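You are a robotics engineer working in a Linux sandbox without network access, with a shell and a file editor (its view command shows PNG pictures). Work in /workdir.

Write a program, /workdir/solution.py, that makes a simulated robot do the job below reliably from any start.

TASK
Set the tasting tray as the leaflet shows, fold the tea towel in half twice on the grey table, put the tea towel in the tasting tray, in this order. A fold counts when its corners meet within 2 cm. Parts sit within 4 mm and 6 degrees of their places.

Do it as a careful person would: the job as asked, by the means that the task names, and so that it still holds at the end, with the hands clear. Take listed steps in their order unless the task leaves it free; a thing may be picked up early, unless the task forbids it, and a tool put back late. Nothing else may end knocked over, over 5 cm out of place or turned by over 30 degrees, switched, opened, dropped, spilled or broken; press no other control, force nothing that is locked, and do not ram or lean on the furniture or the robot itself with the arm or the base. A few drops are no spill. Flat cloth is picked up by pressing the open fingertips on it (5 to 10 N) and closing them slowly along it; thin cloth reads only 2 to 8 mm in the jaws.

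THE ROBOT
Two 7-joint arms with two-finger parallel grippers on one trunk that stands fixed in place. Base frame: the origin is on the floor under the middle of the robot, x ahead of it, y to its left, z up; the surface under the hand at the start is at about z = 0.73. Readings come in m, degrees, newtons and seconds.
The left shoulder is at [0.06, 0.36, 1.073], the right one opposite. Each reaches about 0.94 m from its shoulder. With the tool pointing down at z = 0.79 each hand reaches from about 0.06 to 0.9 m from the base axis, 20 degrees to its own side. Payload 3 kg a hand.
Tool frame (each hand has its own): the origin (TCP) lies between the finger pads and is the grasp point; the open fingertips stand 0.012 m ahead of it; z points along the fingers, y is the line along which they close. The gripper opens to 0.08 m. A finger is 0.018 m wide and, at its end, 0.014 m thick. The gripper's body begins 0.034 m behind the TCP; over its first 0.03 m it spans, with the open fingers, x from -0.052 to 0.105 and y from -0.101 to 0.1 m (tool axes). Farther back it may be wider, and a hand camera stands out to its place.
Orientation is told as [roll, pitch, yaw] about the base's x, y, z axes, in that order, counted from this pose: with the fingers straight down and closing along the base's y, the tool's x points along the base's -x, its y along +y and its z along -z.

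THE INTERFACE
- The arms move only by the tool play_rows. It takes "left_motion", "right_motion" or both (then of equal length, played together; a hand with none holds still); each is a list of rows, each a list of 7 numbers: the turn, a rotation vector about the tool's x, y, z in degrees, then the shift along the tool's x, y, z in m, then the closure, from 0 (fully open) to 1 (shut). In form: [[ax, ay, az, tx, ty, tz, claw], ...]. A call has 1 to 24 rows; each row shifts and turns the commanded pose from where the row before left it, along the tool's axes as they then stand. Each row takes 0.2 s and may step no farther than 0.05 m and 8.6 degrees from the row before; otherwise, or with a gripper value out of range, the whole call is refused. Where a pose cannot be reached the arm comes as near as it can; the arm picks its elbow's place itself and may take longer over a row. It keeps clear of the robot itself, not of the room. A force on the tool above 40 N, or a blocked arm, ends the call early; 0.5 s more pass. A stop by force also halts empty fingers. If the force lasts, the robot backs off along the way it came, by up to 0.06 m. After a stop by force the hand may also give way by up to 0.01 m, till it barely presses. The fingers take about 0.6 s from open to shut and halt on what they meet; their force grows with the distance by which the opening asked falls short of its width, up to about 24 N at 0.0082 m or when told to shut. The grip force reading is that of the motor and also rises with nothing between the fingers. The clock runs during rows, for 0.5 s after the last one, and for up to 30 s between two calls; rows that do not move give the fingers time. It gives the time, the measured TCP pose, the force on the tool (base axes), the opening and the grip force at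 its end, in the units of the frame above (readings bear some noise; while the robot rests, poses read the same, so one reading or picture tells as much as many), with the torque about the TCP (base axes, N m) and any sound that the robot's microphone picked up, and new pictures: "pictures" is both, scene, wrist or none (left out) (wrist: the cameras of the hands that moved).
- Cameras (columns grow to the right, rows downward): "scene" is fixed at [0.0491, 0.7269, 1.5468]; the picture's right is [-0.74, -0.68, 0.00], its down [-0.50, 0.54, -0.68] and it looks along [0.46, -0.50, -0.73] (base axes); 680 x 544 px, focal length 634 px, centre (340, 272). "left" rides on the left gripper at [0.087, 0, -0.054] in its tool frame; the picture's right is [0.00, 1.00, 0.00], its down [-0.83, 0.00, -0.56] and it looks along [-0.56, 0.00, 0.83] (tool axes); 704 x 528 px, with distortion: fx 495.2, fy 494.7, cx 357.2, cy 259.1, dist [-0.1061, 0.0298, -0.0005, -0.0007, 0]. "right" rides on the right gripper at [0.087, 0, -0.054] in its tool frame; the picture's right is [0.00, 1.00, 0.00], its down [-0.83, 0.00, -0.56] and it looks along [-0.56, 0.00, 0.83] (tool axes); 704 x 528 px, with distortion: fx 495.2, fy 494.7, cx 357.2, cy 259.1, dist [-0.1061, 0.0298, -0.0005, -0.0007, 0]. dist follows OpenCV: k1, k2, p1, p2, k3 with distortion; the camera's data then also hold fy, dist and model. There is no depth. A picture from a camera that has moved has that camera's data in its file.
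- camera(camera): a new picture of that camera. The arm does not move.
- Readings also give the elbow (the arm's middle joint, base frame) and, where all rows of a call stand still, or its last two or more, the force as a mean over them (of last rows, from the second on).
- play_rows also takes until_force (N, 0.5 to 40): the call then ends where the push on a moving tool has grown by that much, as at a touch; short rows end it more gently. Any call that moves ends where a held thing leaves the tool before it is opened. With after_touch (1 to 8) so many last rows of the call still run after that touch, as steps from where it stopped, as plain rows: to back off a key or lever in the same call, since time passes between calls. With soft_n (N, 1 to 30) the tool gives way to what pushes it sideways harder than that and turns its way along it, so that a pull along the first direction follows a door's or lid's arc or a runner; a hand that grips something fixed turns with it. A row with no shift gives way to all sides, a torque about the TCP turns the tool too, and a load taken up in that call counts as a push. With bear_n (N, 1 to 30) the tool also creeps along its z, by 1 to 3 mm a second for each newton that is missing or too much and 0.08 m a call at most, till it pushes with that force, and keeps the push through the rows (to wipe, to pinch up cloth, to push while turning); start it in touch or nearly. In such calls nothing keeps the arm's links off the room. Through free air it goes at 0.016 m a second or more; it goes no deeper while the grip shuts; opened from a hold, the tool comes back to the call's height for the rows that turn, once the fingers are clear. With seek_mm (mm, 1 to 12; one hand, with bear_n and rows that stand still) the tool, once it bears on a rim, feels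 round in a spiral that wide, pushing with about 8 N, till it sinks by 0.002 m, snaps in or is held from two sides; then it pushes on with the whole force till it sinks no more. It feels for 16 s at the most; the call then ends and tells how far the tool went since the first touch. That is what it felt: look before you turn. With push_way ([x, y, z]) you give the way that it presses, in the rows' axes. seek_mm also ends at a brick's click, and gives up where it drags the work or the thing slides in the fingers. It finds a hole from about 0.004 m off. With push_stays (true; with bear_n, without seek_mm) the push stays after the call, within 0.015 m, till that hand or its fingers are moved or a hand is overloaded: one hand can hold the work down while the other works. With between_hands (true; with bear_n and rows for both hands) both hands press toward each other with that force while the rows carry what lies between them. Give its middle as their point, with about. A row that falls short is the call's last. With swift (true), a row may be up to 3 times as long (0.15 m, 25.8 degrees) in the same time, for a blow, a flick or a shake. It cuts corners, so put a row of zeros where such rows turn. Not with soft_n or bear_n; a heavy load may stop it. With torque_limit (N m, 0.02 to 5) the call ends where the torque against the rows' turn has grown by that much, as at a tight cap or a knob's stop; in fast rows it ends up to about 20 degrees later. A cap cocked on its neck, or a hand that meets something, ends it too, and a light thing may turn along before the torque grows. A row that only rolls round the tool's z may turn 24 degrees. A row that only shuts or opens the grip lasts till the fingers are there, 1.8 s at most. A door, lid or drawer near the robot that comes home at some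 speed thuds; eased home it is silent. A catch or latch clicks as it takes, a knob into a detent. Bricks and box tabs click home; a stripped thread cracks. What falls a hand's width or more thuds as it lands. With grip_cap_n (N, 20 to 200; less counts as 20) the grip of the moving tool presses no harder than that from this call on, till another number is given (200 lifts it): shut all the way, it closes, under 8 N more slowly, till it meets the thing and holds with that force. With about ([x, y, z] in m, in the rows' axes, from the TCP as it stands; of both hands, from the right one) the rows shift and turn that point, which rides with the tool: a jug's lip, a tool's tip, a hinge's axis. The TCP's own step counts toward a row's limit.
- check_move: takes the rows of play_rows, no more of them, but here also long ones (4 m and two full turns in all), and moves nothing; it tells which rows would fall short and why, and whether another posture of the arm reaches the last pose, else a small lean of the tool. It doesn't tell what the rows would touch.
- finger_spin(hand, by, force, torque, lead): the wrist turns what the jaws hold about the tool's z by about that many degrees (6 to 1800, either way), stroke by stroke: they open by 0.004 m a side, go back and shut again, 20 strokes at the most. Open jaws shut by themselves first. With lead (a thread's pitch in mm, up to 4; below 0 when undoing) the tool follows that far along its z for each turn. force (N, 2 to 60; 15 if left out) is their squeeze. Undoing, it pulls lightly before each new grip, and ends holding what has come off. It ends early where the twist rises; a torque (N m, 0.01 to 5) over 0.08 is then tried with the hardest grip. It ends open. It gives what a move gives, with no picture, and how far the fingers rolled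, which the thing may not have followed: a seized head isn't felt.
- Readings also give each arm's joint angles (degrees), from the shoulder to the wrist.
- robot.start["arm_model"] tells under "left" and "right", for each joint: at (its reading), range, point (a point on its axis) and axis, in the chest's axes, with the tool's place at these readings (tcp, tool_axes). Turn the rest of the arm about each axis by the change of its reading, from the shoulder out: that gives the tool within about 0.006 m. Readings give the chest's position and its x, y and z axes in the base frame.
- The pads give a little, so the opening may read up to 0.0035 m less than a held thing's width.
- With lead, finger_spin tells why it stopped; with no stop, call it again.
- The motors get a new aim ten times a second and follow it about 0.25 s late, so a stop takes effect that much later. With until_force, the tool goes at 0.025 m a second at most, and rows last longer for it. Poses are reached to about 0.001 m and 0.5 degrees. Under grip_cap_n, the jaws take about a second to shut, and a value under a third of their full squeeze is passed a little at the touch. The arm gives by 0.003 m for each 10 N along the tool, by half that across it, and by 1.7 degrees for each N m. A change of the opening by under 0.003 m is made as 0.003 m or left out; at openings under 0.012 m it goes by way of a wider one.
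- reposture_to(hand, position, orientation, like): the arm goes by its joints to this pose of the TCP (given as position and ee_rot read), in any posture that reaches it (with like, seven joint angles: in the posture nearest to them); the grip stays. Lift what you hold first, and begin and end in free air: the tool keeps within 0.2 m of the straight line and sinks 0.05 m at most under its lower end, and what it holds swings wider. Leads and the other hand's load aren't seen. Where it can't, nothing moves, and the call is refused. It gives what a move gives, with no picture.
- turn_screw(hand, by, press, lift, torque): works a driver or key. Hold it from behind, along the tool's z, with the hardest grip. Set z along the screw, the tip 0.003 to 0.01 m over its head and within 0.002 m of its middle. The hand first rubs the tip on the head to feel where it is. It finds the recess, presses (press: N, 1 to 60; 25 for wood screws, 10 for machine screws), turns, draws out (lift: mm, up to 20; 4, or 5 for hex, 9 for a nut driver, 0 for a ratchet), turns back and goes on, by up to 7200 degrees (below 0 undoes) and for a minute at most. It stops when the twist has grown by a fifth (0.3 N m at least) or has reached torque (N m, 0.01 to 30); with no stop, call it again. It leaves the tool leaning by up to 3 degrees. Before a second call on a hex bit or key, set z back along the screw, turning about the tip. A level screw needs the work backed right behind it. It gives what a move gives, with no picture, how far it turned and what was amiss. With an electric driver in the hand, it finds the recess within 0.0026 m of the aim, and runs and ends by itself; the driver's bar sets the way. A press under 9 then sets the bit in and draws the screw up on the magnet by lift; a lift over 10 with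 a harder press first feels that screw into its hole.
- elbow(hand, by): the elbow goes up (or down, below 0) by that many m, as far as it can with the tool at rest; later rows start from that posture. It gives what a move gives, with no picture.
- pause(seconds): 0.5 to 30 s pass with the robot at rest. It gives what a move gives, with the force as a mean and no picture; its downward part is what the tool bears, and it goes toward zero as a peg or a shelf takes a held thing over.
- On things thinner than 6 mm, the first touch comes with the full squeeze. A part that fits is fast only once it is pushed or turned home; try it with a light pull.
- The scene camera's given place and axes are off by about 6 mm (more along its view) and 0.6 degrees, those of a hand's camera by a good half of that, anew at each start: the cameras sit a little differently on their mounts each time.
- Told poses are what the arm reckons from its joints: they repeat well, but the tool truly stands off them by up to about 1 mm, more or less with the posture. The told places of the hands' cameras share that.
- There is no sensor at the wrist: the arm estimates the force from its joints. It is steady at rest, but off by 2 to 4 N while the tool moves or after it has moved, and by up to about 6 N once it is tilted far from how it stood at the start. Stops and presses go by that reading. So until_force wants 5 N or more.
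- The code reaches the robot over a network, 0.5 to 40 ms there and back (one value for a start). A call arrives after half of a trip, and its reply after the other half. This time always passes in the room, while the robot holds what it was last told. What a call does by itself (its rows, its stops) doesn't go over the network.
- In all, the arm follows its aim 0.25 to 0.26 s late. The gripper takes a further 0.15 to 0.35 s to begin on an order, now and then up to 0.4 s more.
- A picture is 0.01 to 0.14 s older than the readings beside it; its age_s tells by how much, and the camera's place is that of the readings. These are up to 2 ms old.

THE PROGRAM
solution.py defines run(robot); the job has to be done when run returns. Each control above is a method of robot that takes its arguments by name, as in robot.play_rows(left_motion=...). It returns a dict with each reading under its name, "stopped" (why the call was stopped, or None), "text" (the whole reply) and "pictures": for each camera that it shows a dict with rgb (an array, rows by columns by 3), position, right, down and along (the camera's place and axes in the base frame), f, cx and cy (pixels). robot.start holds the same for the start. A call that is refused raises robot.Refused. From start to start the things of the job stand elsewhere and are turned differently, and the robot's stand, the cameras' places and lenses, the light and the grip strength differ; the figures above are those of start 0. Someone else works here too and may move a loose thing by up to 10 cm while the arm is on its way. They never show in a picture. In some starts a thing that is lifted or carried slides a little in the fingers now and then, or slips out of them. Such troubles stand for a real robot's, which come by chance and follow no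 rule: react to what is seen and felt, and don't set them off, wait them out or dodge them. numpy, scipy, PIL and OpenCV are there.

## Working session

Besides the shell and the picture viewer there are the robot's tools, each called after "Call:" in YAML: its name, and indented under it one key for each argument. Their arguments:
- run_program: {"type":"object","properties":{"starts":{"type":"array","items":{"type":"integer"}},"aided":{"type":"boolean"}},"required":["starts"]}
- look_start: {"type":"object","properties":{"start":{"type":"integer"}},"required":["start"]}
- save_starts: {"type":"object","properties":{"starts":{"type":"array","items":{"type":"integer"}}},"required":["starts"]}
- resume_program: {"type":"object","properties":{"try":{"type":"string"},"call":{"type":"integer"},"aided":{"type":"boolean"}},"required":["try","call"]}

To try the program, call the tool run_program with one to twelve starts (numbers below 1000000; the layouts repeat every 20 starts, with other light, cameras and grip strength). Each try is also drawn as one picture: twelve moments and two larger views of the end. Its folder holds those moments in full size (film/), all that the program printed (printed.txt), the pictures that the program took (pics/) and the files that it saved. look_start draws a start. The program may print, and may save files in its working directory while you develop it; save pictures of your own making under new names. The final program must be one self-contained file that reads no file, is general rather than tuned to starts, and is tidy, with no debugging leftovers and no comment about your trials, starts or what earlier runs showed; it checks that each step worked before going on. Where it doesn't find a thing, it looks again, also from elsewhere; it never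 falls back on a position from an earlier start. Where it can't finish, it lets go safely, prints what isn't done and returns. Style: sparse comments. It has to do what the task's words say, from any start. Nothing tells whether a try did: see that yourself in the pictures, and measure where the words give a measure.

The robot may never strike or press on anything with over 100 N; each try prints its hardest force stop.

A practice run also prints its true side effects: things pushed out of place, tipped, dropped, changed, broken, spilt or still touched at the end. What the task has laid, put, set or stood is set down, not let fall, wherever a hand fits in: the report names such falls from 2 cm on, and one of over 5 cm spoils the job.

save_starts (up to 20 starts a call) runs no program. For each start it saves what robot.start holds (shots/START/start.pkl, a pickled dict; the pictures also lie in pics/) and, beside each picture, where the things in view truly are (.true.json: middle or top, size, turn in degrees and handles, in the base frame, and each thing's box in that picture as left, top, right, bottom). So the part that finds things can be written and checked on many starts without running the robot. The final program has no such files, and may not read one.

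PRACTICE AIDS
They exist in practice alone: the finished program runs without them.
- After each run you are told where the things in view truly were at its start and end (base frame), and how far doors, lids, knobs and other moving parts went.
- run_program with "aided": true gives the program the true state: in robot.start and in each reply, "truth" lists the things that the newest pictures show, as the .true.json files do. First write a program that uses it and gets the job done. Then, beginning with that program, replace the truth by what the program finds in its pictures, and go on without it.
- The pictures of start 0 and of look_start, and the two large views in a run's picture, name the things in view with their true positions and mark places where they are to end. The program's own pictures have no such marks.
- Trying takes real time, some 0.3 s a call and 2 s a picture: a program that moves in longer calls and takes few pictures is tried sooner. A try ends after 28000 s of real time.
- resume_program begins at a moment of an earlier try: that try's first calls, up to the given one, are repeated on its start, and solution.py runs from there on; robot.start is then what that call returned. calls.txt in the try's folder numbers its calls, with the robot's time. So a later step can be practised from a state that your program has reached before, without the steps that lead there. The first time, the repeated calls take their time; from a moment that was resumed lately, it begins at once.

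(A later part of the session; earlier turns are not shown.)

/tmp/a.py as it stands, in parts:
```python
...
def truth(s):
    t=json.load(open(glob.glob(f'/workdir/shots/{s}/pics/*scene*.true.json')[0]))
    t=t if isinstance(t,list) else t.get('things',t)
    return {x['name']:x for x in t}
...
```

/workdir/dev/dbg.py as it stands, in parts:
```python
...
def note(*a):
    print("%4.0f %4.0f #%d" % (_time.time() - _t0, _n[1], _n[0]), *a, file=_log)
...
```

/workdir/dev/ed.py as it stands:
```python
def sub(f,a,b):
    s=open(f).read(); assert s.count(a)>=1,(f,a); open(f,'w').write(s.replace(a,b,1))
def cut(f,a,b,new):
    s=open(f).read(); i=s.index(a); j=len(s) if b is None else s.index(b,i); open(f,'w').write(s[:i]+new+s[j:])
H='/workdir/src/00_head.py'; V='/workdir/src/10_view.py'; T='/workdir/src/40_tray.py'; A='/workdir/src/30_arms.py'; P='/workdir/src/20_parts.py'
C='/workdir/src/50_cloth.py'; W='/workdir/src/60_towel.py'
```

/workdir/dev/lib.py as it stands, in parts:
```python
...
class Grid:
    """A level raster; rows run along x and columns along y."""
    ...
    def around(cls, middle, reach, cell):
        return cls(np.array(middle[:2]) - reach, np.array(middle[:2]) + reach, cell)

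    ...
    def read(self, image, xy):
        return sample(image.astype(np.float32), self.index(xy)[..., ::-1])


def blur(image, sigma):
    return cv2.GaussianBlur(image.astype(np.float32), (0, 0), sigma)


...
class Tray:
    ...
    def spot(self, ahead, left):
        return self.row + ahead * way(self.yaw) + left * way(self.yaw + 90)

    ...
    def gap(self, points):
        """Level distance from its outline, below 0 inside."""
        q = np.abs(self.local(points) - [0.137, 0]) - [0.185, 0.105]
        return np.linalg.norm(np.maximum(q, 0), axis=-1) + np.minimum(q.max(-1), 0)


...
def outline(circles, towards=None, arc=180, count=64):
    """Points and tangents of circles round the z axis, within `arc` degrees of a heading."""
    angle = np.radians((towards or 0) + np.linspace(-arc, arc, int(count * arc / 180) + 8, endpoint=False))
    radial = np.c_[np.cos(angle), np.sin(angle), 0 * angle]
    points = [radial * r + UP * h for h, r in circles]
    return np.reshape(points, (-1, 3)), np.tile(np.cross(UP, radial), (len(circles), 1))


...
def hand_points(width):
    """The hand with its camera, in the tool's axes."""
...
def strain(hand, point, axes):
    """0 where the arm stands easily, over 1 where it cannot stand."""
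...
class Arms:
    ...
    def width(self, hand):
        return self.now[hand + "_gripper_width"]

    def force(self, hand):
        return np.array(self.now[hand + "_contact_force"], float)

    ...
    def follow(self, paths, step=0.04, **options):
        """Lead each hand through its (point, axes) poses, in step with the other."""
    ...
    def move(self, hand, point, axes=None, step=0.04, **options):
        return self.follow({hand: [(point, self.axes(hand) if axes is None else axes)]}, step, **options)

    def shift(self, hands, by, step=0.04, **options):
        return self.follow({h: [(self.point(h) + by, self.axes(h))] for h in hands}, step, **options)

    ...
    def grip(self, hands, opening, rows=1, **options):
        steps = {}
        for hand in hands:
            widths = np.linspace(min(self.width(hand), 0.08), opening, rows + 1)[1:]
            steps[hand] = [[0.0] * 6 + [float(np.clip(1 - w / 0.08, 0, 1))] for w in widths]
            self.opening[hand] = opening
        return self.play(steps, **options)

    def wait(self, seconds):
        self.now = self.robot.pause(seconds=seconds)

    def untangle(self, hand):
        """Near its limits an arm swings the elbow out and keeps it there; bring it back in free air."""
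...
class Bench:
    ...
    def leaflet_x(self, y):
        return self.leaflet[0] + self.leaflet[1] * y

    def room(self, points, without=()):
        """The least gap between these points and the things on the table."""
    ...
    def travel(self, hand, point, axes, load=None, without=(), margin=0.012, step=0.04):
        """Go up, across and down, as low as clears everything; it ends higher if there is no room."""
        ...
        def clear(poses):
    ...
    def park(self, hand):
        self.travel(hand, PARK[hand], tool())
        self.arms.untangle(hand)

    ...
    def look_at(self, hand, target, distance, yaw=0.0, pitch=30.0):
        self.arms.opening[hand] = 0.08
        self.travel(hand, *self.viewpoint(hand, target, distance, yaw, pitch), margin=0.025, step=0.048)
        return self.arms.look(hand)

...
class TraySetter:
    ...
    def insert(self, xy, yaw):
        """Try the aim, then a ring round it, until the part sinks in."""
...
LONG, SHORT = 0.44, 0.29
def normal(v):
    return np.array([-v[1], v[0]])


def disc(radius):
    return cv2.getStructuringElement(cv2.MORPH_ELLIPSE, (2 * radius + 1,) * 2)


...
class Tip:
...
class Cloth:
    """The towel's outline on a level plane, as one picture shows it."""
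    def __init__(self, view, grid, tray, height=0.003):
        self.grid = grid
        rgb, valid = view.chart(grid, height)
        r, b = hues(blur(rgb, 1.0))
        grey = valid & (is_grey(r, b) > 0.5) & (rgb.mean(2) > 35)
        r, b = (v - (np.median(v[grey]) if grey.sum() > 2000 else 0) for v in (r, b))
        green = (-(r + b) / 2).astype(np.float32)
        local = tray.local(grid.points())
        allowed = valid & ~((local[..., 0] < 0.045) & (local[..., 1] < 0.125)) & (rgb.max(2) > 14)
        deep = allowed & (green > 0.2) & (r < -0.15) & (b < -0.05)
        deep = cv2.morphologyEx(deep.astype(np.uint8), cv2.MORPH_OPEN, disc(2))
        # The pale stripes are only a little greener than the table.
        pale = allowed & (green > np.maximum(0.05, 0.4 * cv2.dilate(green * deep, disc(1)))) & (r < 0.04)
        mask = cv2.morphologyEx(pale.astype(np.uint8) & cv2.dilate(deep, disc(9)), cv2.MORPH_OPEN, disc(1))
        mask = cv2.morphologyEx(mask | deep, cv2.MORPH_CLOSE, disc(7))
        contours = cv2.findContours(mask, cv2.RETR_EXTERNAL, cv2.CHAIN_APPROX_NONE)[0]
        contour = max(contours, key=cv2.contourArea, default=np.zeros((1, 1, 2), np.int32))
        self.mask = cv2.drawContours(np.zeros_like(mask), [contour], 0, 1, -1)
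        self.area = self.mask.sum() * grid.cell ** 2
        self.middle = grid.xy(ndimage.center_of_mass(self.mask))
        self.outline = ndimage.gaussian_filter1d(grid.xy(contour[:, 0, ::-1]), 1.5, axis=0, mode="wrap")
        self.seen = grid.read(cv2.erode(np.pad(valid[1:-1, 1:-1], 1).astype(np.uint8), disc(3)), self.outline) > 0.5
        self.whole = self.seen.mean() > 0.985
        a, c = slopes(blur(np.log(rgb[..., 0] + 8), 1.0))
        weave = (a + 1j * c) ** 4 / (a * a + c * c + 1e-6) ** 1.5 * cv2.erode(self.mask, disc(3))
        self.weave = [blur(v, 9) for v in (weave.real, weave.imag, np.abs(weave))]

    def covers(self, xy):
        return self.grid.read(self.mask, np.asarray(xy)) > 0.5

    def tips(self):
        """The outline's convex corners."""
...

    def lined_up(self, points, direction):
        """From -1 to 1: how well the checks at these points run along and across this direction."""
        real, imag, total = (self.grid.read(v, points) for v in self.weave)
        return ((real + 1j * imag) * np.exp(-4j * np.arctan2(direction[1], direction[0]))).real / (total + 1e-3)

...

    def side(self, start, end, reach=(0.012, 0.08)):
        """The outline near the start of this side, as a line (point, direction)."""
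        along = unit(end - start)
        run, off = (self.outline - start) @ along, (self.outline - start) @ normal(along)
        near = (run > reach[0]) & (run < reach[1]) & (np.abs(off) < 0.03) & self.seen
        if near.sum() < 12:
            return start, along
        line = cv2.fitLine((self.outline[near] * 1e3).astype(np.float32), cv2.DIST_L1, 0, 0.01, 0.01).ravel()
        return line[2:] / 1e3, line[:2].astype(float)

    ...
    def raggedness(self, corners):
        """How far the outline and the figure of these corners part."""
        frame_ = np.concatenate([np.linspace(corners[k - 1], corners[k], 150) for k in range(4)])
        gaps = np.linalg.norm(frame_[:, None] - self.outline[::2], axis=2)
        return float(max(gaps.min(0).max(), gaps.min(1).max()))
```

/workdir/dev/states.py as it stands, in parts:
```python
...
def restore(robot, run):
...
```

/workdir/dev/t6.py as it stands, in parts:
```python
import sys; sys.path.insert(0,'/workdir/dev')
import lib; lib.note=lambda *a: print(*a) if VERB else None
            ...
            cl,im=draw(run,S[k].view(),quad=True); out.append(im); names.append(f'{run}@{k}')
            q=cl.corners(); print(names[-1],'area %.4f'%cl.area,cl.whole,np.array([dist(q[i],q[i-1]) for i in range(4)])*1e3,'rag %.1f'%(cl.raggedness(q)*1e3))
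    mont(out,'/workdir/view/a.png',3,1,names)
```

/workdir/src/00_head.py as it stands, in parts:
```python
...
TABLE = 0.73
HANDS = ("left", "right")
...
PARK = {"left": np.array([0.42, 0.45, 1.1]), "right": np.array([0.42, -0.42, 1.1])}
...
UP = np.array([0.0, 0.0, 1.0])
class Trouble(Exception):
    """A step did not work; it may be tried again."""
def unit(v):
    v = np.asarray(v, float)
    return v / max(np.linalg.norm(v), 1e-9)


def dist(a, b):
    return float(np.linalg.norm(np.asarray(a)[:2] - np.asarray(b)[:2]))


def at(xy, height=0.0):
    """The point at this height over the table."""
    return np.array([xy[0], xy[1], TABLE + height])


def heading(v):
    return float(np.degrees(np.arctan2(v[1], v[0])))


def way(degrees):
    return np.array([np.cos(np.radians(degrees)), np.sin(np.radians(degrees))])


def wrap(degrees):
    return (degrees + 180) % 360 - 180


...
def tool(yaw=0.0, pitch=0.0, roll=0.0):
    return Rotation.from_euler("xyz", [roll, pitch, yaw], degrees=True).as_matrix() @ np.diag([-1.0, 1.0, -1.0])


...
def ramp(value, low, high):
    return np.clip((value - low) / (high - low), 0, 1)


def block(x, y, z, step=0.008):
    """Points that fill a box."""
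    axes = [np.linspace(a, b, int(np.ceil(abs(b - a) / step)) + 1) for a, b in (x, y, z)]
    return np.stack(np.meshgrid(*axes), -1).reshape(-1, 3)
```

View /workdir/view/a.png

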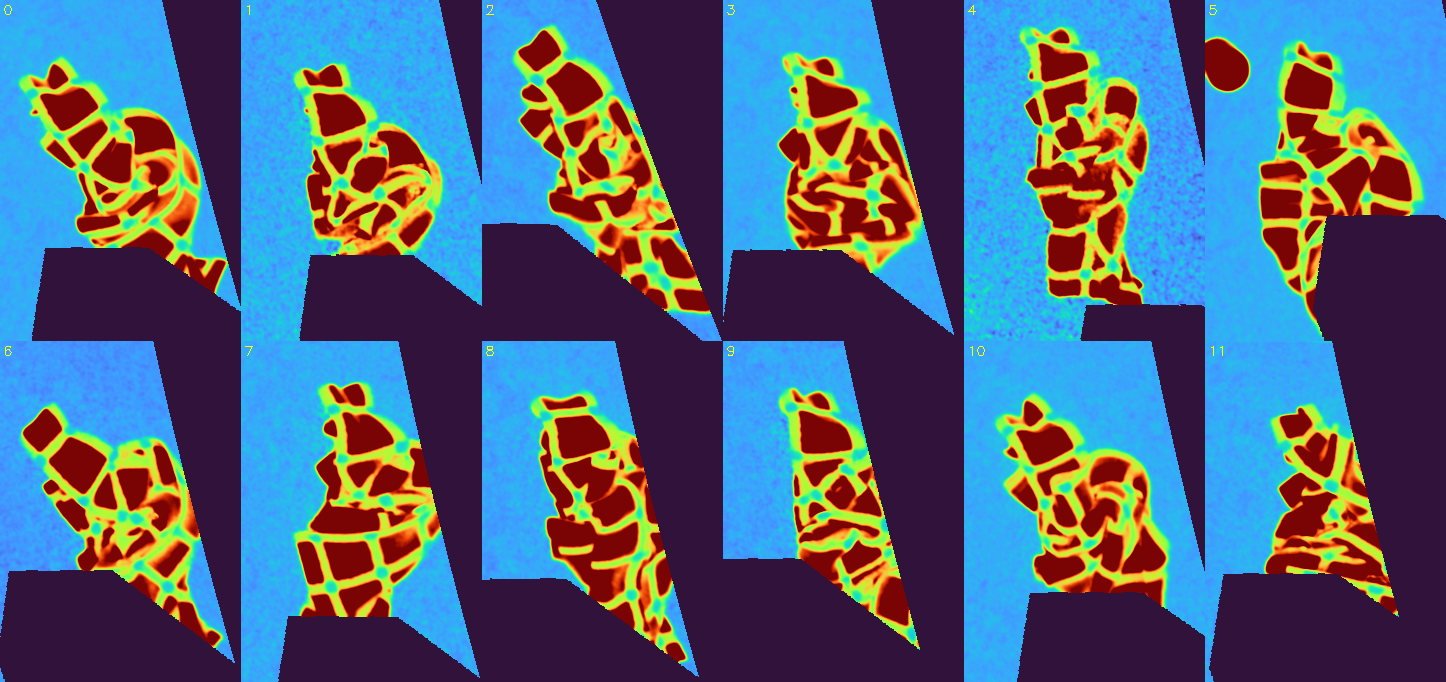

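```bash
cd /workdir; python3 - <<'E'
import sys; sys.path.insert(0,'/workdir/dev')
from ed import *
cut(C,"        green = (-(r + b) / 2)","        contours = cv2.find",'''        green = (-(r + b) / 2).astype(np.float32)
        local = tray.local(grid.points())
        allowed = valid & ~((local[..., 0] < 0.045) & (local[..., 1] < 0.125)) & (rgb.max(2) > 14)
        deep = allowed & (green > 0.15) & (r < -0.12) & (b < -0.05)
        deep = cv2.morphologyEx(deep.astype(np.uint8), cv2.MORPH_OPEN, disc(2))
        beside = cv2.dilate(deep, disc(12))
        bare = grey & (beside == 0) & (np.abs(green) < 0.05)
        green -= cv2.blur(green * bare, (81, 81)) / (cv2.blur(bare.astype(np.float32), (81, 81)) + 0.01)
        # The pale stripes are only a little greener than the table.
        pale = allowed & (green > np.maximum(0.038, 0.45 * cv2.dilate(green * deep, disc(2)))) & (r < 0.05)
        mask = cv2.morphologyEx(pale.astype(np.uint8) & beside, cv2.MORPH_OPEN, disc(1))
        mask = cv2.morphologyEx(mask, cv2.MORPH_CLOSE, disc(7))
''')
cut(C,"    def lined_up(","    def side(",'''    def farthest(self, origin):
        """The outline's tip that lies farthest from this point."""
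        point = self.outline[np.linalg.norm(self.outline - origin[:2], axis=1).argmax()]
        near = block((-0.05, 0.05), (-0.05, 0.05), (0, 0), 0.003)[:, :2]
        near = near[np.linalg.norm(near, axis=1) < 0.05]
        inside = self.covers(point + near)
        return Tip(point, unit(near[inside].sum(0)), 360 * inside.mean())

    def deepest(self):
        return self.grid.xy(np.unravel_index(cv2.distanceTransform(self.mask, cv2.DIST_L2, 3).argmax(), self.mask.shape))

    def checks(self, points):
        """The way that the checks run at these points, as a fourfold angle in complex form."""
        real, imag, total = (self.grid.read(v, points) for v in self.weave)
        return (real + 1j * imag) / (total + 1e-3)

    def long_edge(self):
        """The two ends of a long edge that lies on top, across the table; there the checks keep their way."""
        best = (0.5, None)
        for corner, end in permutations(self.tips(), 2):
            along = unit(end.point - corner.point)
            side = np.sign(corner.inward @ normal(along)) * normal(along)
            if (70 < corner.angle < 122 and 0.4 < corner.inward @ along < 0.9 and end.inward @ along < -0.3
                    and abs(along[1]) > 0.6 and 0.8 * LONG < dist(corner.point, end.point) < 1.06 * LONG):
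                ways = self.checks(corner.point + 0.028 * side + np.arange(0.04, 0.27, 0.01)[:, None] * along)
                first = ways[:5].mean()
                score = (ways[11:].mean() * first.conjugate()).real / (abs(first) + 0.1) + 0.15 * side[0] * along[1] ** 8
                note("   edge", (corner.point * 1e3).round(), (end.point * 1e3).round(), round(score, 2))
                best = max(best, (score, (corner, end)), key=lambda e: e[0])
        return best[1]

''')
sub(C,"frame_ = np","figure = np"); sub(C,"frame_[:, None]","figure[:, None]")
E
cat > src/60_towel.py <<'E'

# ---------------------------------------------------------------- folding the towel

FACING = {"left": -90.0, "right": 90.0}
OUTWARD = {"left": np.array([0.0, 1.0]), "right": np.array([0.0, -1.0])}


def sides(corners):
    """Lengths of the left, far, right and near side."""
    return np.linalg.norm(np.roll(corners, -1, 0) - corners, axis=1)


class TowelFolder:
    def __init__(self, bench):
        self.bench, self.arms = bench, bench.arms
        self.folds = 0
        self.spreads = 0
        self.place = bench.tray.spot(0.13, 0.5)

    # The free part of the table: from its near edge to the leaflet, and leftwards from the tray.
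    @property
    def near(self):
        edge = self.bench.near_edge
        return edge[0] + edge[1] * (self.right + 0.3) if edge else self.bench.tray.row[0] - 0.09

    @property
    def far(self):
        feet = [self.bench.leaflet_x(self.right + y) for y in (0.05, 0.45)] if self.bench.leaflet else []
        return min(feet + [self.near + 0.42])

    @property
    def right(self):
        return max(self.bench.tray.spot(ahead, 0.105)[1] for ahead in (-0.04, 0.32))

    @property
    def lane(self):
        return float(np.clip(0.52, self.near + 0.15, self.far - 0.17))

    def posture(self, hand, point, yaw, level=False):
        """(cost, axes) with the least lean that the arm needs here; level keeps both fingertips equally high."""
        body = hand_points(0.05)
        body = body[body[:, 2] < -0.03]
        best = (np.inf, None)
        for lean in range(0, 31 if level else 76, 5):
            for bearing in ((90, -90) if level else range(0, 360, 30)) if lean else (0,):
                axes = Rotation.from_rotvec(np.radians(lean) * np.r_[way(yaw + bearing), 0]).as_matrix() @ tool(yaw)
                effort = strain(hand, point, axes)
                cost = lean / (15 if level else 40) + effort ** 2 + 10 * max(0.0, effort - 0.7)
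                if cost < best[0]:
                    points = body @ axes.T + point
                    cost += 10 * ramp(min(self.bench.room(points), points[:, 2].min() - TABLE), 0.01, -0.01)
                    best = min(best, (cost, axes), key=lambda b: b[0])
        return best

    def holding(self, hand):
        return self.arms.opening[hand] == 0 and 0.0008 < self.arms.width(hand) < 0.025

    def lead(self, paths, yaws, step=0.03):
        """Carry the towel along straight legs."""
        poses = {hand: [] for hand in paths}
        last = {hand: self.arms.point(hand) for hand in paths}
        for goals in zip(*paths.values()):
            count = int(max(np.linalg.norm(goal - last[hand]) for hand, goal in zip(paths, goals)) / 0.2) + 1
            for hand, goal in zip(paths, goals):
                points = np.linspace(last[hand], goal, count + 1)[1:]
                poses[hand] += [(p, self.posture(hand, p, yaws[hand])[1]) for p in points]
                last[hand] = goal
        stopped = self.arms.follow(poses, step)
        if stopped or not all(map(self.holding, paths)):
            raise Trouble(f"the towel was not carried through ({stopped})")
        if any(np.linalg.norm(self.arms.point(hand) - last[hand]) > 0.02 for hand in paths):
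            raise Trouble("a hand fell short with the towel")

    def press(self, hand, depth):
        """Feel down for the cloth and press on it."""
        arms = self.arms
        if not arms.move(hand, at(arms.point(hand), 0.004), step=0.004, until_force=8):
            raise Trouble("the fingers did not reach the towel")
        arms.shift([hand], -depth * UP)
        note("   press", hand, round((arms.point(hand)[2] - TABLE) * 1e3, 1), arms.force(hand), arms.now[hand + "_ee_rot"])

    def pinch(self, grips, opening=0.05, pile=0.012, depth=0.0022, rows=3):
        """Pinch up the cloth with each hand at its (xy, yaw); pile is how high it may lie there."""
        arms = self.arms
        for hand, (xy, yaw) in grips.items():
            arms.opening[hand] = opening
            axes = self.posture(hand, at(xy, 0.013), yaw, True)[1]
            self.bench.travel(hand, at(xy, pile + 0.05), axes, step=0.048)
            arms.move(hand, at(xy, pile + 0.018), axes, 0.02, until_force=12 if pile > 0.02 else None)
        for hand in grips:
            self.press(hand, depth)
        arms.grip(list(grips), 0.0, rows)
        arms.shift(list(grips), 0.02 * UP, 0.005)
        note("  pinched", [arms.width(h) for h in grips])
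        if not all(map(self.holding, grips)):
            raise Trouble("the towel is not in the fingers")

    def pinch_tip(self, hand, tip):
        self.tips_tried = getattr(self, "tips_tried", 0) + 1
        xy = tip.point + 0.02 * tip.inward
        turns = (0, 180) if tip.angle < 65 and self.tips_tried % 5 else (45, 135, -45, -135)
        yaw = min((wrap(heading(tip.inward) + turn) for turn in turns),
                  key=lambda y: self.posture(hand, at(xy, 0.013), y, True)[0] + abs(y - FACING[hand] / 2) / 200)
        note("  tip", hand, (tip.point * 1e3).round(), round(tip.angle), round(yaw))
        self.pinch({hand: (xy, yaw)}, pile=0.035)

    def let_go(self, hands, onward=None):
        """Open; with onward, the fingers first stroke that way, which unrolls the held edge."""
        arms = self.arms
        arms.grip(hands, 0.04 if onward is None else 0.02)
        if onward is not None:
            arms.shift(hands, np.r_[0.04 * onward, 0.002], 0.01)
        arms.follow({h: [(p, self.posture(h, p, heading(arms.axes(h)[:, 1]) - 90)[1])]
                     for h in hands for p in [arms.point(h) + 0.07 * UP]}, 0.02)

    def cloth_at(self, hand, xy, distance, yaw=0.0):
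        view = self.bench.look_at(hand, at(xy + 0.11 * distance * way(yaw)), distance, yaw)
        return Cloth(view, Grid.around(xy, 0.42, 0.001), self.bench.tray)

    def look(self):
        """The whole towel, with both hands clear of it."""
        bench = self.bench
        elsewhere = [bench.tray.spot(*spot) for spot in ((0.13, 0.5), (0.18, 0.05), (0.2, 0.75), (0.0, 0.3), (0.35, 0.3))]
        for xy in [self.place] + elsewhere:
            for distance in (0.42 if self.folds == 2 else 0.52, 0.56, 0.62):
                hand, other = HANDS if xy[1] > self.right + 0.03 else HANDS[::-1]
                if dist(self.arms.point(other), PARK[other]) > 0.02:
                    bench.park(other)
                cloth = self.cloth_at(hand, xy, distance)
                if cloth.area < 0.004:
                    break
                self.place = xy = cloth.middle
                if cloth.whole or distance > 0.6:
                    return cloth
        raise Trouble("the towel was not found")

    def fetch(self, cloth):
        """Bring the towel over from the tray's side."""
        self.pinch({"right": (cloth.deepest(), 90.0)}, 0.04, 0.06)
        above = at((self.lane, self.right + 0.3), 0.45)
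        self.lead({"right": [at(self.arms.point("right"), 0.45), above, at(above, 0.07)]}, FACING)
        self.let_go(["right"])
        self.place = above[:2]

    def trail(self):
        """Let the towel hang from the left hand and draw it out along the table; the tip of its tail is a corner."""
        start = np.array([self.lane, self.right + 0.12])
        end = start + [0, 0.55]
        self.lead({"left": [at(self.arms.point("left"), 0.25), at(start, 0.51)]}, FACING, 0.035)
        self.arms.wait(1.0)
        self.lead({"left": [at(end, 0.05)]}, FACING)
        self.place = start + [0, 0.3]
        for along in (0.1, 0.27):
            cloth = self.cloth_at("right", start + [0, along], 0.45, 30)
            tail = cloth.farthest(end)
            note("  tail", (tail.point * 1e3).round(), round(dist(tail.point, end), 3), spy(self))
            if cloth.area > 0.004 and dist(tail.point, start + [0, along]) < 0.2:
                return tail
        raise Trouble("the towel's tail was not seen")

    def draw(self, span, height):
        """Hang the towel between the hands and lay it on the table, drawing it towards the robot."""
        middle = self.right + 0.115 + span / 2
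        near = np.clip(0.4, self.near + 0.045, self.far - 0.34)
        self.lead({h: [at(np.array([x, middle]) + span / 2 * OUTWARD[h], z) for x, z in ((near + 0.315, height), (near, 0.018))]
                   for h in HANDS}, FACING)
        self.let_go(list(HANDS))
        self.place = np.array([near + 0.13, middle])

    def raise_both(self, span):
        middle = np.array([self.lane, self.right + 0.115 + LONG / 2])
        self.lead({h: [at(middle + span / 2 * OUTWARD[h], 0.34)] for h in HANDS}, FACING)

    def open_out(self, cloth):
        """Take two opposite corners and lay the towel down as two triangles."""
        if self.posture("left", at(cloth.deepest(), 0.013), -90, True)[0] > 4:
            return self.fetch(cloth)
        if self.folds:
            self.pinch({"left": (cloth.deepest(), -45.0)}, 0.035, 0.04)
        else:
            self.pinch_tip("left", cloth.farthest(cloth.middle + [0.03, 0]))
        self.folds = self.spreads = 0
        for _ in range(3):
            tail = self.trail()
            if dist(tail.point, self.arms.point("left")) > 0.465:
                self.pinch_tip("right", tail)
                self.raise_both(0.45)
                return self.draw(0.48, 0.27)
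            self.bench.park("right")
            self.let_go(["left"])
            self.pinch_tip("left", tail)
        raise Trouble("no two opposite corners were found")

    def spread(self, edge):
        """Take the ends of a long edge, pull it straight and lay the towel flat."""
        arms = self.arms
        self.spreads += 1
        right, left = sorted(edge, key=lambda tip: tip.point[1])
        self.pinch({"left": (left.point + 0.021 * left.inward, heading(right.point - left.point)),
                    "right": (right.point + 0.021 * right.inward, heading(left.point - right.point))}, pile=0.025)
        self.lead({h: [arms.point(h) + 0.08 * UP] for h in HANDS}, {h: heading(arms.axes(h)[:, 1]) - 90 for h in HANDS})
        self.raise_both(0.37)
        arms.shift(["left"], np.array([0, 0.08, 0]), 0.005, until_force=6)
        span = dist(arms.point("left"), arms.point("right"))
        note("  span", round(span, 3), [arms.width(h) for h in HANDS])
        self.draw(span - 0.008, 0.3)

    def flip(self, goals, yaws, top, low, onward):
        arms = self.arms
        self.lead({h: [at((arms.point(h)[:2] + goal) / 2, top), at(goal, low)] for h, goal in goals.items()}, yaws, 0.02)
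        note("  flipped", spy(self), [arms.look(h) and arms.point(h) for h in goals])
        self.let_go(list(goals), onward)

    def fold_along(self, corners):
        """The near edge goes onto the far edge."""
        grips, goals = {}, {}
        leftward = unit(corners[0] + corners[1] - corners[2] - corners[3])
        for hand, near, far, sign in (("left", corners[0], corners[1], -1), ("right", corners[3], corners[2], 1)):
            ahead, inward = unit(far - near), sign * leftward
            grips[hand] = (near + 0.015 * (ahead + inward), heading(inward))
            goals[hand] = far - 0.033 * ahead + 0.011 * inward - 0.008 * leftward
        self.pinch(grips)
        self.folds = 1
        note("  held", spy(self), [self.arms.point(h) for h in HANDS])
        self.flip(goals, {h: grip[1] for h, grip in grips.items()}, 0.13, 0.022, -normal(leftward))
        self.place = corners.mean(0) - 0.07 * normal(leftward)

    def fold_across(self, corners):
        """The left end goes onto the right end."""
        onward = unit(corners[2] - corners[1])
        inward = -SHORT / 4 * normal(onward)
        yaw = heading(onward) + 90
        self.pinch({"left": (corners[1] + inward + 0.02 * onward, yaw)}, pile=0.02)
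        self.folds = 2
        note("  held", spy(self), self.arms.point("left"))
        self.flip({"left": corners[2] + inward - 0.042 * onward}, {"left": yaw}, 0.2, 0.028, onward)
        self.place = corners[2] + inward - LONG / 4 * onward

    def put_in_tray(self, corners):
        """Carry it by its open end, where the fingers keep the corners together, and lay it in lengthwise."""
        arms, tray = self.arms, self.bench.tray
        inward = unit(corners[0] + corners[1] - corners[2] - corners[3])
        xy = corners[2] + 0.04 * normal(inward) + 0.025 * inward
        self.bench.park("left")
        self.pinch({"right": (xy, heading(inward) - 90)}, 0.065, 0.025, 0.003, 4)
        self.lead({"right": [at(xy + 0.17 * inward, height) for height in (0.2, 0.29)]}, {"right": heading(inward) - 90}, 0.02)
        self.place = tray.spot(0.18, 0)
        self.lead({"right": [at(tray.spot(ahead, 0.03), height) for ahead, height in ((0.14, 0.29), (0.085, 0.21), (0.262, 0.034))]},
                  {"right": tray.yaw + 90}, 0.018)
        self.press("right", 0.002)
        arms.grip(["right"], 0.06, 4)
        arms.shift(["right"], 0.06 * UP, 0.02)

    def is_rectangle(self, cloth, corners, width, length, slack):
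        turn = heading(corners[0] + corners[1] - corners[2] - corners[3]) - 90
        return (cloth.whole and abs(turn) < 25 and cloth.raggedness(corners) < slack
                and np.abs(sides(corners) - [width, length] * 2).max() < slack)

    def step(self):
        """Look, and do what the towel's shape calls for; returns whether it lies folded in the tray."""
        cloth = self.look()
        corners = cloth.corners()
        note("LOOK", self.folds, "area %.4f" % cloth.area, cloth.whole, (sides(corners) * 1e3).round(), "rag %.0f" % (cloth.raggedness(corners) * 1e3), spy(self, False), (corners * 1e3).round().astype(int).tolist())
        if self.folds == 2 and self.bench.tray.gap(cloth.middle) < -0.05:
            return True
        if self.folds == 2 and self.is_rectangle(cloth, corners, SHORT / 2, LONG / 2, 0.04):
            self.put_in_tray(corners)
        elif self.folds == 1 and self.is_rectangle(cloth, corners, SHORT / 2, LONG, 0.025):
            self.fold_across(corners)
        elif self.is_rectangle(cloth, corners, SHORT, LONG, 0.015):
            self.fold_along(corners)
        elif not self.folds and self.spreads < 3 and cloth.long_edge():
            self.spread(cloth.long_edge())
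        else:
            self.open_out(cloth)
        return False

    def recover(self):
        """Lower what is held onto the table and get the hands clear."""
        arms = self.arms
        held = [hand for hand in HANDS if self.holding(hand)]
        for hand in held:
            xy = arms.point(hand)[:2]
            if len(held) == 1 and arms.point(hand)[2] > TABLE + 0.1:
                xy = np.array([self.lane, np.clip(xy[1], self.right + 0.2, self.right + 0.55)])
                arms.move(hand, np.r_[xy, arms.point(hand)[2]], self.posture(hand, np.r_[xy, arms.point(hand)[2]], FACING[hand])[1])
            self.place = xy
        if held:
            arms.follow({h: [(p, self.posture(h, p, heading(arms.axes(h)[:, 1]) - 90)[1])] for h in held
                         for p in [at(arms.point(h), min(arms.point(h)[2] - TABLE, 0.06))]}, 0.03)
        low = [hand for hand in HANDS if arms.point(hand)[2] < TABLE + 0.1]
        if low:
            self.let_go(low)
        for hand in HANDS:
            arms.untangle(hand)

    def run(self):
        for _ in range(40):
            try:
                if self.step():
                    return
            except Trouble as trouble:
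                note("TROUBLE", trouble)
                self.recover()
        raise Trouble("the towel could not be folded")
E
python3 - <<'E'
import sys; sys.path.insert(0,'/workdir/dev')
from ed import *
sub(W,"arms.move(hand, at(xy, pile + 0.018), axes, 0.02, until_force=12 if pile > 0.02 else None)","arms.move(hand, at(xy, pile + 0.018), axes, 0.02)")
E
cat >> dev/dbg.py <<'E'
def spy(folder, shot=True):
    robot = folder.arms.robot
    if not robot.truth: return ""
    if shot: robot.camera(camera="scene")
    t = robot.truth.get("tea towel")
    if not t or "own_corners" not in t: return "?"
    c = np.array(t["own_corners"])
    return "T%s o%.2f S%d/%d" % (str((c * 1e3 - [0, 0, 730]).round().astype(int).tolist()).replace(" ", ""), t["lies_open"], round(max(np.linalg.norm(p - q) for p in c for q in c) * 1e3), round(max(dist(p, q) for p in c for q in c) * 1e3))
E
cat > dev/x1.py <<'E'
def run(robot):
    b = restore(robot, RUN)
    f = TowelFolder(b)
    for _ in range(STEPS):
        try:
            if f.step(): break
        except Trouble as t:
            note("TROUBLE", t); f.recover()
E
cat > rs <<'E'
#!/bin/bash
# rs RUN STEPS [extra python]: build a towel-only resume program
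cd /workdir; echo "RUN='$1'; STEPS=$2; $3" > /tmp/cfg.py; ./mk dev/dbg.py dev/states.py dev/x1.py /tmp/cfg.py
E
chmod +x rs; ./rs 012_start3 8; python3 dev/t6.py 023_start10@31 017_start10@34 011_start15@L
```

```text
   edge [ 388. -158.] [375. 278.] 0.8
   edge [ 670. -159.] [648. 279.] 0.46
   edge [648. 279.] [ 670. -159.] 0.45
   edge [375. 278.] [ 388. -158.] 0.7
023_start10@31 area 0.1240 False [432.9 270.6 444.8 280.6] rag 9.4
   edge [ 409. -125.] [399. 324.] 0.15
   edge [656. -19.] [399. 324.] 0.35
   edge [647. 194.] [ 409. -125.] -0.19
017_start10@34 area 0.0636 True [458.6 279.4 219.2 285.5] rag 76.5
011_start15@16 area 0.0176 False [ 31.4 293.7 186.  163.5] rag 91.4
```

Call:
resume_program:
  try: "012_start3"
  call: 194
  aided: true

```text
start 3: the program ran to its end; ended at 928 s after 321 calls; force stops 2, the hardest at 40 N; side effects: none; picture: runs/039_start3/film.png
truly, at the start (base frame, m): tasting cup middle [0.478, -0.13, 0.763], turned -100.0 degrees; infuser basket middle [0.587, -0.091, 0.757], turned 41.0 degrees; cup lid middle [0.709, 0.056, 0.743], turned 77.0 degrees; sand timer middle [0.71, -0.126, 0.772], turned -134.0 degrees; leaf caddy middle [0.485, -0.044, 0.753], turned -141.0 degrees; caddy lid middle [0.51, 0.06, 0.742], turned -75.0 degrees; tea towel middle [0.586, 0.281, 0.752], its own corners [[0.465, 0.27, 0.732], [0.576, 0.24, 0.731], [0.716, 0.368, 0.732], [0.685, 0.277, 0.766]], 19% lying open; grey table top [0.68, 0.015, 0.73], turned -90.0 degrees; tasting tray top [0.643, -0.315, 0.736], turned -90.0 degrees; tasting tray middle [0.595, -0.315, 0.744], turned -90.0 degrees; tasting tray leaflet middle [0.868, 0.018, 0.863], turned -90.0 degrees
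truly, at the end (base frame, m): tasting cup middle [0.458, -0.248, 0.769], turned -121.0 degrees; infuser basket middle [0.458, -0.247, 0.787], turned 41.0 degrees; cup lid middle [0.458, -0.246, 0.821], turned 96.0 degrees; sand timer middle [0.458, -0.323, 0.778], turned -55.0 degrees; leaf caddy middle [0.458, -0.388, 0.759], turned 169.0 degrees; caddy lid middle [0.458, -0.388, 0.787], turned -6.0 degrees; tea towel middle [0.544, 0.268, 0.737], its own corners [[0.402, 0.318, 0.731], [0.508, 0.468, 0.739], [0.447, 0.095, 0.741], [0.61, 0.07, 0.735]], 52% lying open; grey table top [0.68, 0.015, 0.73], turned -90.0 degrees; tasting tray top [0.643, -0.315, 0.736], turned -90.0 degrees; tasting tray leaflet middle [0.868, 0.018, 0.863], turned -90.0 degrees; tasting tray middle [0.595, -0.315, 0.744], turned -90.0 degrees
```

```bash
cd /workdir; r=$(ls runs | tail -n 1); grep -v "mount" runs/$r/log.txt | cut -c1-230
```

```text
 148  230 #4 LOOK 0 area 0.0248 True [278.  32. 296.  37.] rag 74 T[[465,270,2],[576,240,1],[716,368,2],[685,277,36]] o0.19 S269/269 [[477, 221], [726, 345], [719, 313], [446, 200]]
 148  230 #4   tip left [460. 228.] 107 -20
 158  238 #8    press left 15.3 [-0.9 -0.7  9.8] [0.3, -0.2, -19.6]
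 176  247 #10   pinched [0.0063]
 217  263 #17   tail [519.  54.] 0.408 T[[540,510,41],[518,352,2],[519,52,1],[525,204,1]] o0.33 S460/458
 223  269 #20   tip left [519.  54.] 105 -41
 228  276 #24    press left 14.6 [-0.7  0.2  4.8] [-0.1, 0.0, -40.5]
 242  285 #26   pinched [0.0046]
 271  299 #32   tail [632.  48.] 0.429 T[[625,45,15],[475,168,2],[521,453,38],[561,298,6]] o0.39 S422/421
 279  305 #35   tip left [632.  48.] 69 -35
 284  312 #39    press left 14.4 [-1.1 -0.4  5.5] [-0.1, -0.4, -35.3]
 296  320 #41   pinched [0.0026]
 326  335 #47   tail [657.  32.] 0.451 T[[525,451,65],[540,294,20],[658,32,3],[408,125,1]] o0.51 S444/440
 334  340 #50   tip left [657.  32.] 91 -18
 339  348 #54    press left 14.8 [ 0.5 -1.4  5.2] [0.1, 0.0, -17.6]
 351  356 #56   pinched [0.0026]
 351  356 #56 TROUBLE no two opposite corners were found
 358  363 #63 LOOK 0 area 0.0664 True [ 13. 506. 288. 424.] rag 18 T[[540,526,19],[541,281,24],[658,24,2],[397,126,1]] o0.52 S516/516 [[544, 527], [538, 515], [666, 26], [397, 129]]
 358  363 #63    edge [398. 129.] [545. 527.] 0.02
 358  363 #63   tip left [544. 527.] 47 -49
 364  371 #67    press left 14.7 [-1.4  0.6  4.7] [-0.2, 0.1, -49.2]
 370  374 #69   pinched [0.0026]
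 414  391 #76   tail [591.  -9.] 0.477 T[[518,485,48],[489,277,1],[590,-10,5],[446,82,1]] o0.33 S502/500
 414  391 #76   tip right [591.  -9.] 96 65
 426  398 #80    press right 14.1 [-0.4  1.5  4.9] [0.0, -0.1, 65.6]
 441  407 #82   pinched [0.0026]
 472  430 #90 LOOK 0 area 0.0783 True [273. 232. 284. 544.] rag 55 T[[410,412,1],[586,250,19],[388,-108,10],[640,34,2]] o0.61 S521/520 [[391, 437], [601, 264], [637, 34], [391, -107]]
 472  430 #90    edge [636.  36.] [401. 408.] 0.62
 472  430 #90    edge [636.  36.] [401. 408.] 0.62
 479  442 #96    press left 12.5 [-2.   0.5  5.2] [0.0, 0.0, -57.8]
 482  445 #98    press right 14.0 [0.3 0.  2.9] [0.0, 0.0, 122.4]
 488  449 #100   pinched [0.0079, 0.0026]
 499  456 #103   span 0.424 [0.003, 0.0023]
 516  471 #109 LOOK 0 area 0.1266 True [287. 436. 282. 440.] rag 18 T[[363,328,9],[628,321,19],[677,-99,6],[396,-111,16]] o0.97 S530/530 [[360, 329], [647, 337], [673, -99], [391, -110]]
 516  471 #109    edge [ 391. -111.] [362. 328.] 0.8
 516  471 #109    edge [362. 328.] [ 391. -111.] 0.79
 516  471 #109    edge [ 391. -111.] [362. 328.] 0.8
 516  471 #109    edge [362. 328.] [ 391. -111.] 0.79
 522  483 #115    press left 13.9 [-0.4 -1.   4.4] [0.1, 0.0, -86.2]
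 526  486 #117    press right 14.2 [-0.9 -0.2  4.1] [-0.1, -0.2, 94.0]
 538  495 #119   pinched [0.002, 0.003]
 549  502 #122   span 0.425 [0.002, 0.003]
 566  518 #128 LOOK 0 area 0.1259 True [289. 439. 282. 439.] rag 19 T[[393,327,20],[659,300,19],[663,-124,6],[379,-106,9]] o0.96 S526/526 [[391, 330], [680, 315], [659, -123], [377, -109]]
 566  518 #128    edge [ 378. -106.] [388. 332.] 0.74
 566  518 #128    edge [388. 332.] [ 378. -106.] 0.77
 566  518 #128    edge [ 378. -106.] [388. 332.] 0.74
 566  518 #128    edge [388. 332.] [ 378. -106.] 0.77
 573  529 #134    press left 14.0 [0.2 0.8 8.1] [0.0, 0.0, -91.3]
 576  532 #136    press right 13.7 [-0.5 -0.6  4.2] [-0.3, 0.0, 88.3]
 583  537 #138   pinched [0.002, 0.003]
 595  544 #141   span 0.427 [0.002, 0.003]
 612  558 #147 LOOK 0 area 0.1259 True [291. 436. 279. 444.] rag 17 T[[384,336,10],[658,304,19],[663,-117,6],[380,-101,9]] o0.97 S532/532 [[387, 339], [677, 320], [659, -116], [380, -106]]
 612  558 #147   tip left [385. 337.] 90 -88
 616  566 #151    press left 14.0 [-0.1  0.8  5.6] [0.1, 0.1, -87.8]
 624  572 #153   pinched [0.002]
 646  588 #159   tail [576.   4.] 0.462 T[[522,465,46],[529,252,7],[620,56,5],[497,127,1]] o0.41 S423/421
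 651  594 #162   tip left [576.   4.] 112 -31
 657  602 #166    press left 14.7 [-1.4 -1.5  6.6] [0.3, 0.0, -30.9]
 667  611 #168   pinched [0.004]
 691  625 #174   tail [655.  96.] 0.39 T[[556,88,1],[484,145,16],[494,416,18],[438,387,1]] o0.41 S334/334
 699  632 #177   tip left [655.  96.] 97 -87
 705  639 #181    press left 15.2 [ 0.7 -1.2  4.8] [0.1, 0.0, -86.8]
 710  642 #183   pinched [0.0026]
 733  657 #189   tail [529.  67.] 0.395 T[[495,382,29],[514,339,18],[526,65,3],[501,86,14]] o0.40 S320/319
 741  664 #192   tip left [529.  67.] 110 -58
 746  670 #196    press left 14.6 [-1.2  1.2  7.8] [0.4, -0.3, -57.8]
 752  675 #198   pinched [0.0023]
 752  675 #198 TROUBLE no two opposite corners were found
 760  682 #205 LOOK 0 area 0.0543 True [206. 435. 135. 301.] rag 26 T[[498,380,27],[512,332,17],[507,61,5],[487,87,24]] o0.42 S320/319 [[425, 357], [551, 520], [624, 90], [492, 64]]
 760  682 #205    edge [619.  95.] [541. 495.] 0.49
 760  682 #205   tip left [538. 495.] 84 -44
 767  690 #209    press left 15.6 [ 0.  -1.6  8.2] [-0.3, 0.0, -43.8]
 780  699 #211   pinched [0.0026]
 815  716 #218   tail [568.  93.] 0.372 T[[458,472,1],[426,402,22],[568,92,7],[557,120,3]] o0.34 S396/396
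 824  723 #221   tip left [568.  93.] 98 -8
 831  730 #225    press left 16.7 [ 0.  -2.   6.8] [0.5, -0.2, -8.3]
 837  735 #227   pinched [0.003]
 869  750 #234   tail [504. 109.] 0.353 T[[432,140,10],[502,102,25],[521,464,59],[521,458,46]] o0.34 S364/362
 876  756 #237   tip left [504. 109.] 84 -61
 882  763 #241    press left 15.0 [-0.3  0.1  5.1] [0.4, 0.1, -61.4]
 889  767 #243   pinched [0.0033]
 917  781 #249   tail [565.  83.] 0.382 T[[543,279,16],[525,449,67],[444,131,1],[565,82,1]] o0.37 S375/369
 926  787 #252   tip left [565.  83.] 102 -38
 930  794 #256    press left 14.1 [0.1 0.  2.9] [0.1, -0.1, -38.5]
 936  799 #258   pinched [0.0092]
 936  799 #258 TROUBLE no two opposite corners were found
 942  806 #265 LOOK 0 area 0.0540 True [ 25. 373. 200. 395.] rag 67 T[[543,275,15],[498,505,35],[437,131,1],[558,79,3]] o0.41 S431/430 [[508, 524], [495, 503], [636, 158], [437, 136]]
 942  806 #265    edge [438. 133.] [502. 522.] -0.06
 942  806 #265   tip left [503. 522.] 67 -32
 947  814 #269    press left 13.8 [-0.1  0.3  4.4] [-0.3, -0.1, -31.6]
 957  822 #271   pinched [0.0026]
 986  840 #278   tail [657.  60.] 0.425 T[[504,283,1],[506,478,65],[449,146,7],[663,64,6]] o0.44 S447/443
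 992  845 #281   tip left [657.  60.] 92 -7
 998  853 #285    press left 14.6 [-1.8  0.2  5.2] [0.1, 0.0, -7.2]
1003  857 #287   pinched [0.0026]
1030  873 #294   tail [623.  76.] 0.4 T[[432,258,10],[611,83,1],[548,266,14],[521,459,49]] o0.47 S390/387
1037  879 #297   tip left [623.  76.] 121 -21
1042  886 #301    press left 14.2 [-1.3  0.5  3.7] [0.0, -0.3, -21.1]
1049  891 #303   pinched [0.0026]
1078  906 #309   tail [656.  81.] 0.405 T[[408,313,1],[520,462,26],[435,110,11],[602,88,1]] o0.50 S384/383
1084  911 #312   tip left [656.  81.] 104 -12
1090  920 #316    press left 14.6 [-1.6  0.2  4.4] [0.0, 0.0, -11.9]
1098  924 #318   pinched [0.004]
1098  924 #318 TROUBLE no two opposite corners were found
```

```bash
cd /workdir; python3 dev/t6.py 039_start3@16,31,46,63,75,90,109,158,173 >/dev/null
```

```text
(no output)
```

View /workdir/view/a.png

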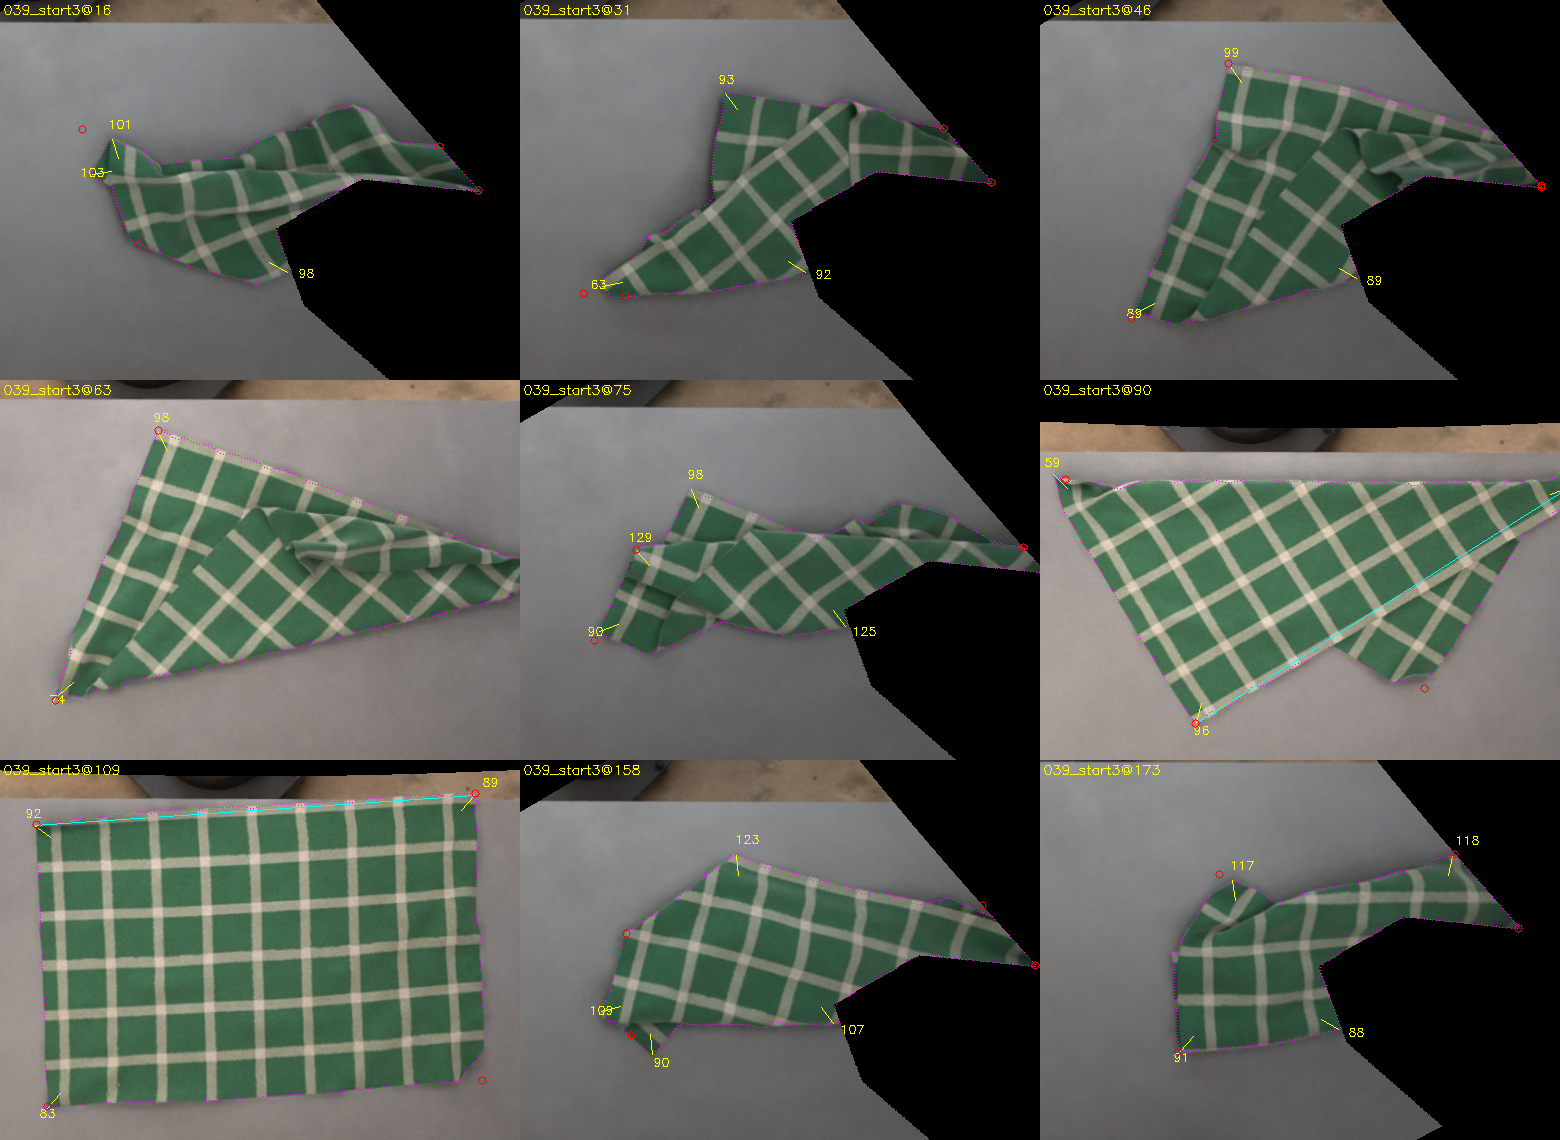

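```bash
cd /workdir; tail -n 2 runs/039_start3/calls.txt | cut -c1-100; grep -n -i "force on\|40 N\|blocked" runs/039_start3/trace.txt | cut -c1-260 | head -5; cat runs/039_start3/printed.txt | head -5
python3 - <<'E'
import sys; sys.path.insert(0,'/workdir/dev')
from ed import *
sub(W,"    def flip(self",'''    def smooth(self, corner, inward):
        """Stroke a curled corner flat with the shut fingers, just clear of the cloth."""
        arms, hand = self.arms, "left" if corner[1] > self.right + 0.3 else "right"
        start, end = corner + 0.06 * inward, corner - 0.015 * inward
        yaw = min((wrap(heading(inward) + turn) for turn in (90, -90)), key=lambda y: self.posture(hand, at(corner, 0.015), y)[0] + abs(y - FACING[hand] / 2) / 200)
        axes = self.posture(hand, at(corner, 0.015), yaw)[1]
        arms.opening[hand] = 0.0
        self.bench.travel(hand, at(start, 0.05), axes, step=0.048)
        arms.move(hand, at(start, 0.025), axes, 0.02)
        self.press(hand, -LIFT)
        arms.shift([hand], np.r_[end - start, 0], 0.005)
        arms.shift([hand], 0.06 * UP, 0.02)

    def flip(self''')
E
cat > dev/x2.py <<'E'
def run(robot):
    b = restore(robot, "012_start3"); f = TowelFolder(b); f.place = np.array([.52, .11])
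    global LIFT
    for k, LIFT in ((1, 0.002), (1, 0.0005), (3, 0.002), (0, 0.002)):
        c = f.look().corners(); note(spy(f, False))
        f.smooth(c[k], unit(unit(c[k - 1] - c[k]) + unit(c[k - 3] - c[k])))
    f.look(); note(spy(f, False))
E
./mk dev/dbg.py dev/states.py dev/x2.py
```

```text
514 926.2 s play_rows
515 927.6 s play_rows
7:#7 237.0 play_rows L[13 [ 0.  -0.1 49.2] c0.38] p[0.4789 0.2368 0.7459] r[  0.2   0.  -19.6] f[-0.5  0.   3.6] w0.0502 g0 {'until_force': 8} stopped in row 12 (left hand): the force on the tool changed by as much as was asked; the commanded pose now lies on 
23:#23 275.2 play_rows L[13 [-0.   0.2 49.3] c0.38] p[0.5174 0.0741 0.7451] r[ -0.1   0.  -40.5] f[ 0.5 -0.1  0.5] w0.0495 g0 {'until_force': 8} stopped in row 12 (left hand): the force on the tool changed by as much as was asked; the commanded pose now lies o
38:#38 311.1 play_rows L[13 [ 0.4  0.3 49.5] c0.38] p[0.6287 0.0673 0.7447] r[ -0.2  -0.4 -35.3] f[-0.6 -0.9  2.2] w0.0505 g0 {'until_force': 8} stopped in row 12 (left hand): the force on the tool changed by as much as was asked; the commanded pose now lies o
53:#53 347.0 play_rows L[13 [-0.1  0.1 49.2] c0.38] p[0.6486 0.0506 0.7451] r[  0.    0.2 -17.6] f[-0.2 -1.2  2.1] w0.0495 g0 {'until_force': 8} stopped in row 13 (left hand): the force on the tool changed by as much as was asked; the commanded pose now lies o
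66:#66 370.1 play_rows L[13 [-0.2  0.  49.1] c0.38] p[0.5433 0.507  0.7451] r[ -0.1   0.1 -49.1] f[-0.9  0.4  1.5] w0.0498 g0 {'until_force': 8} stopped in row 12 (left hand): the force on the tool changed by as much as was asked; the commanded pose now lies o
```

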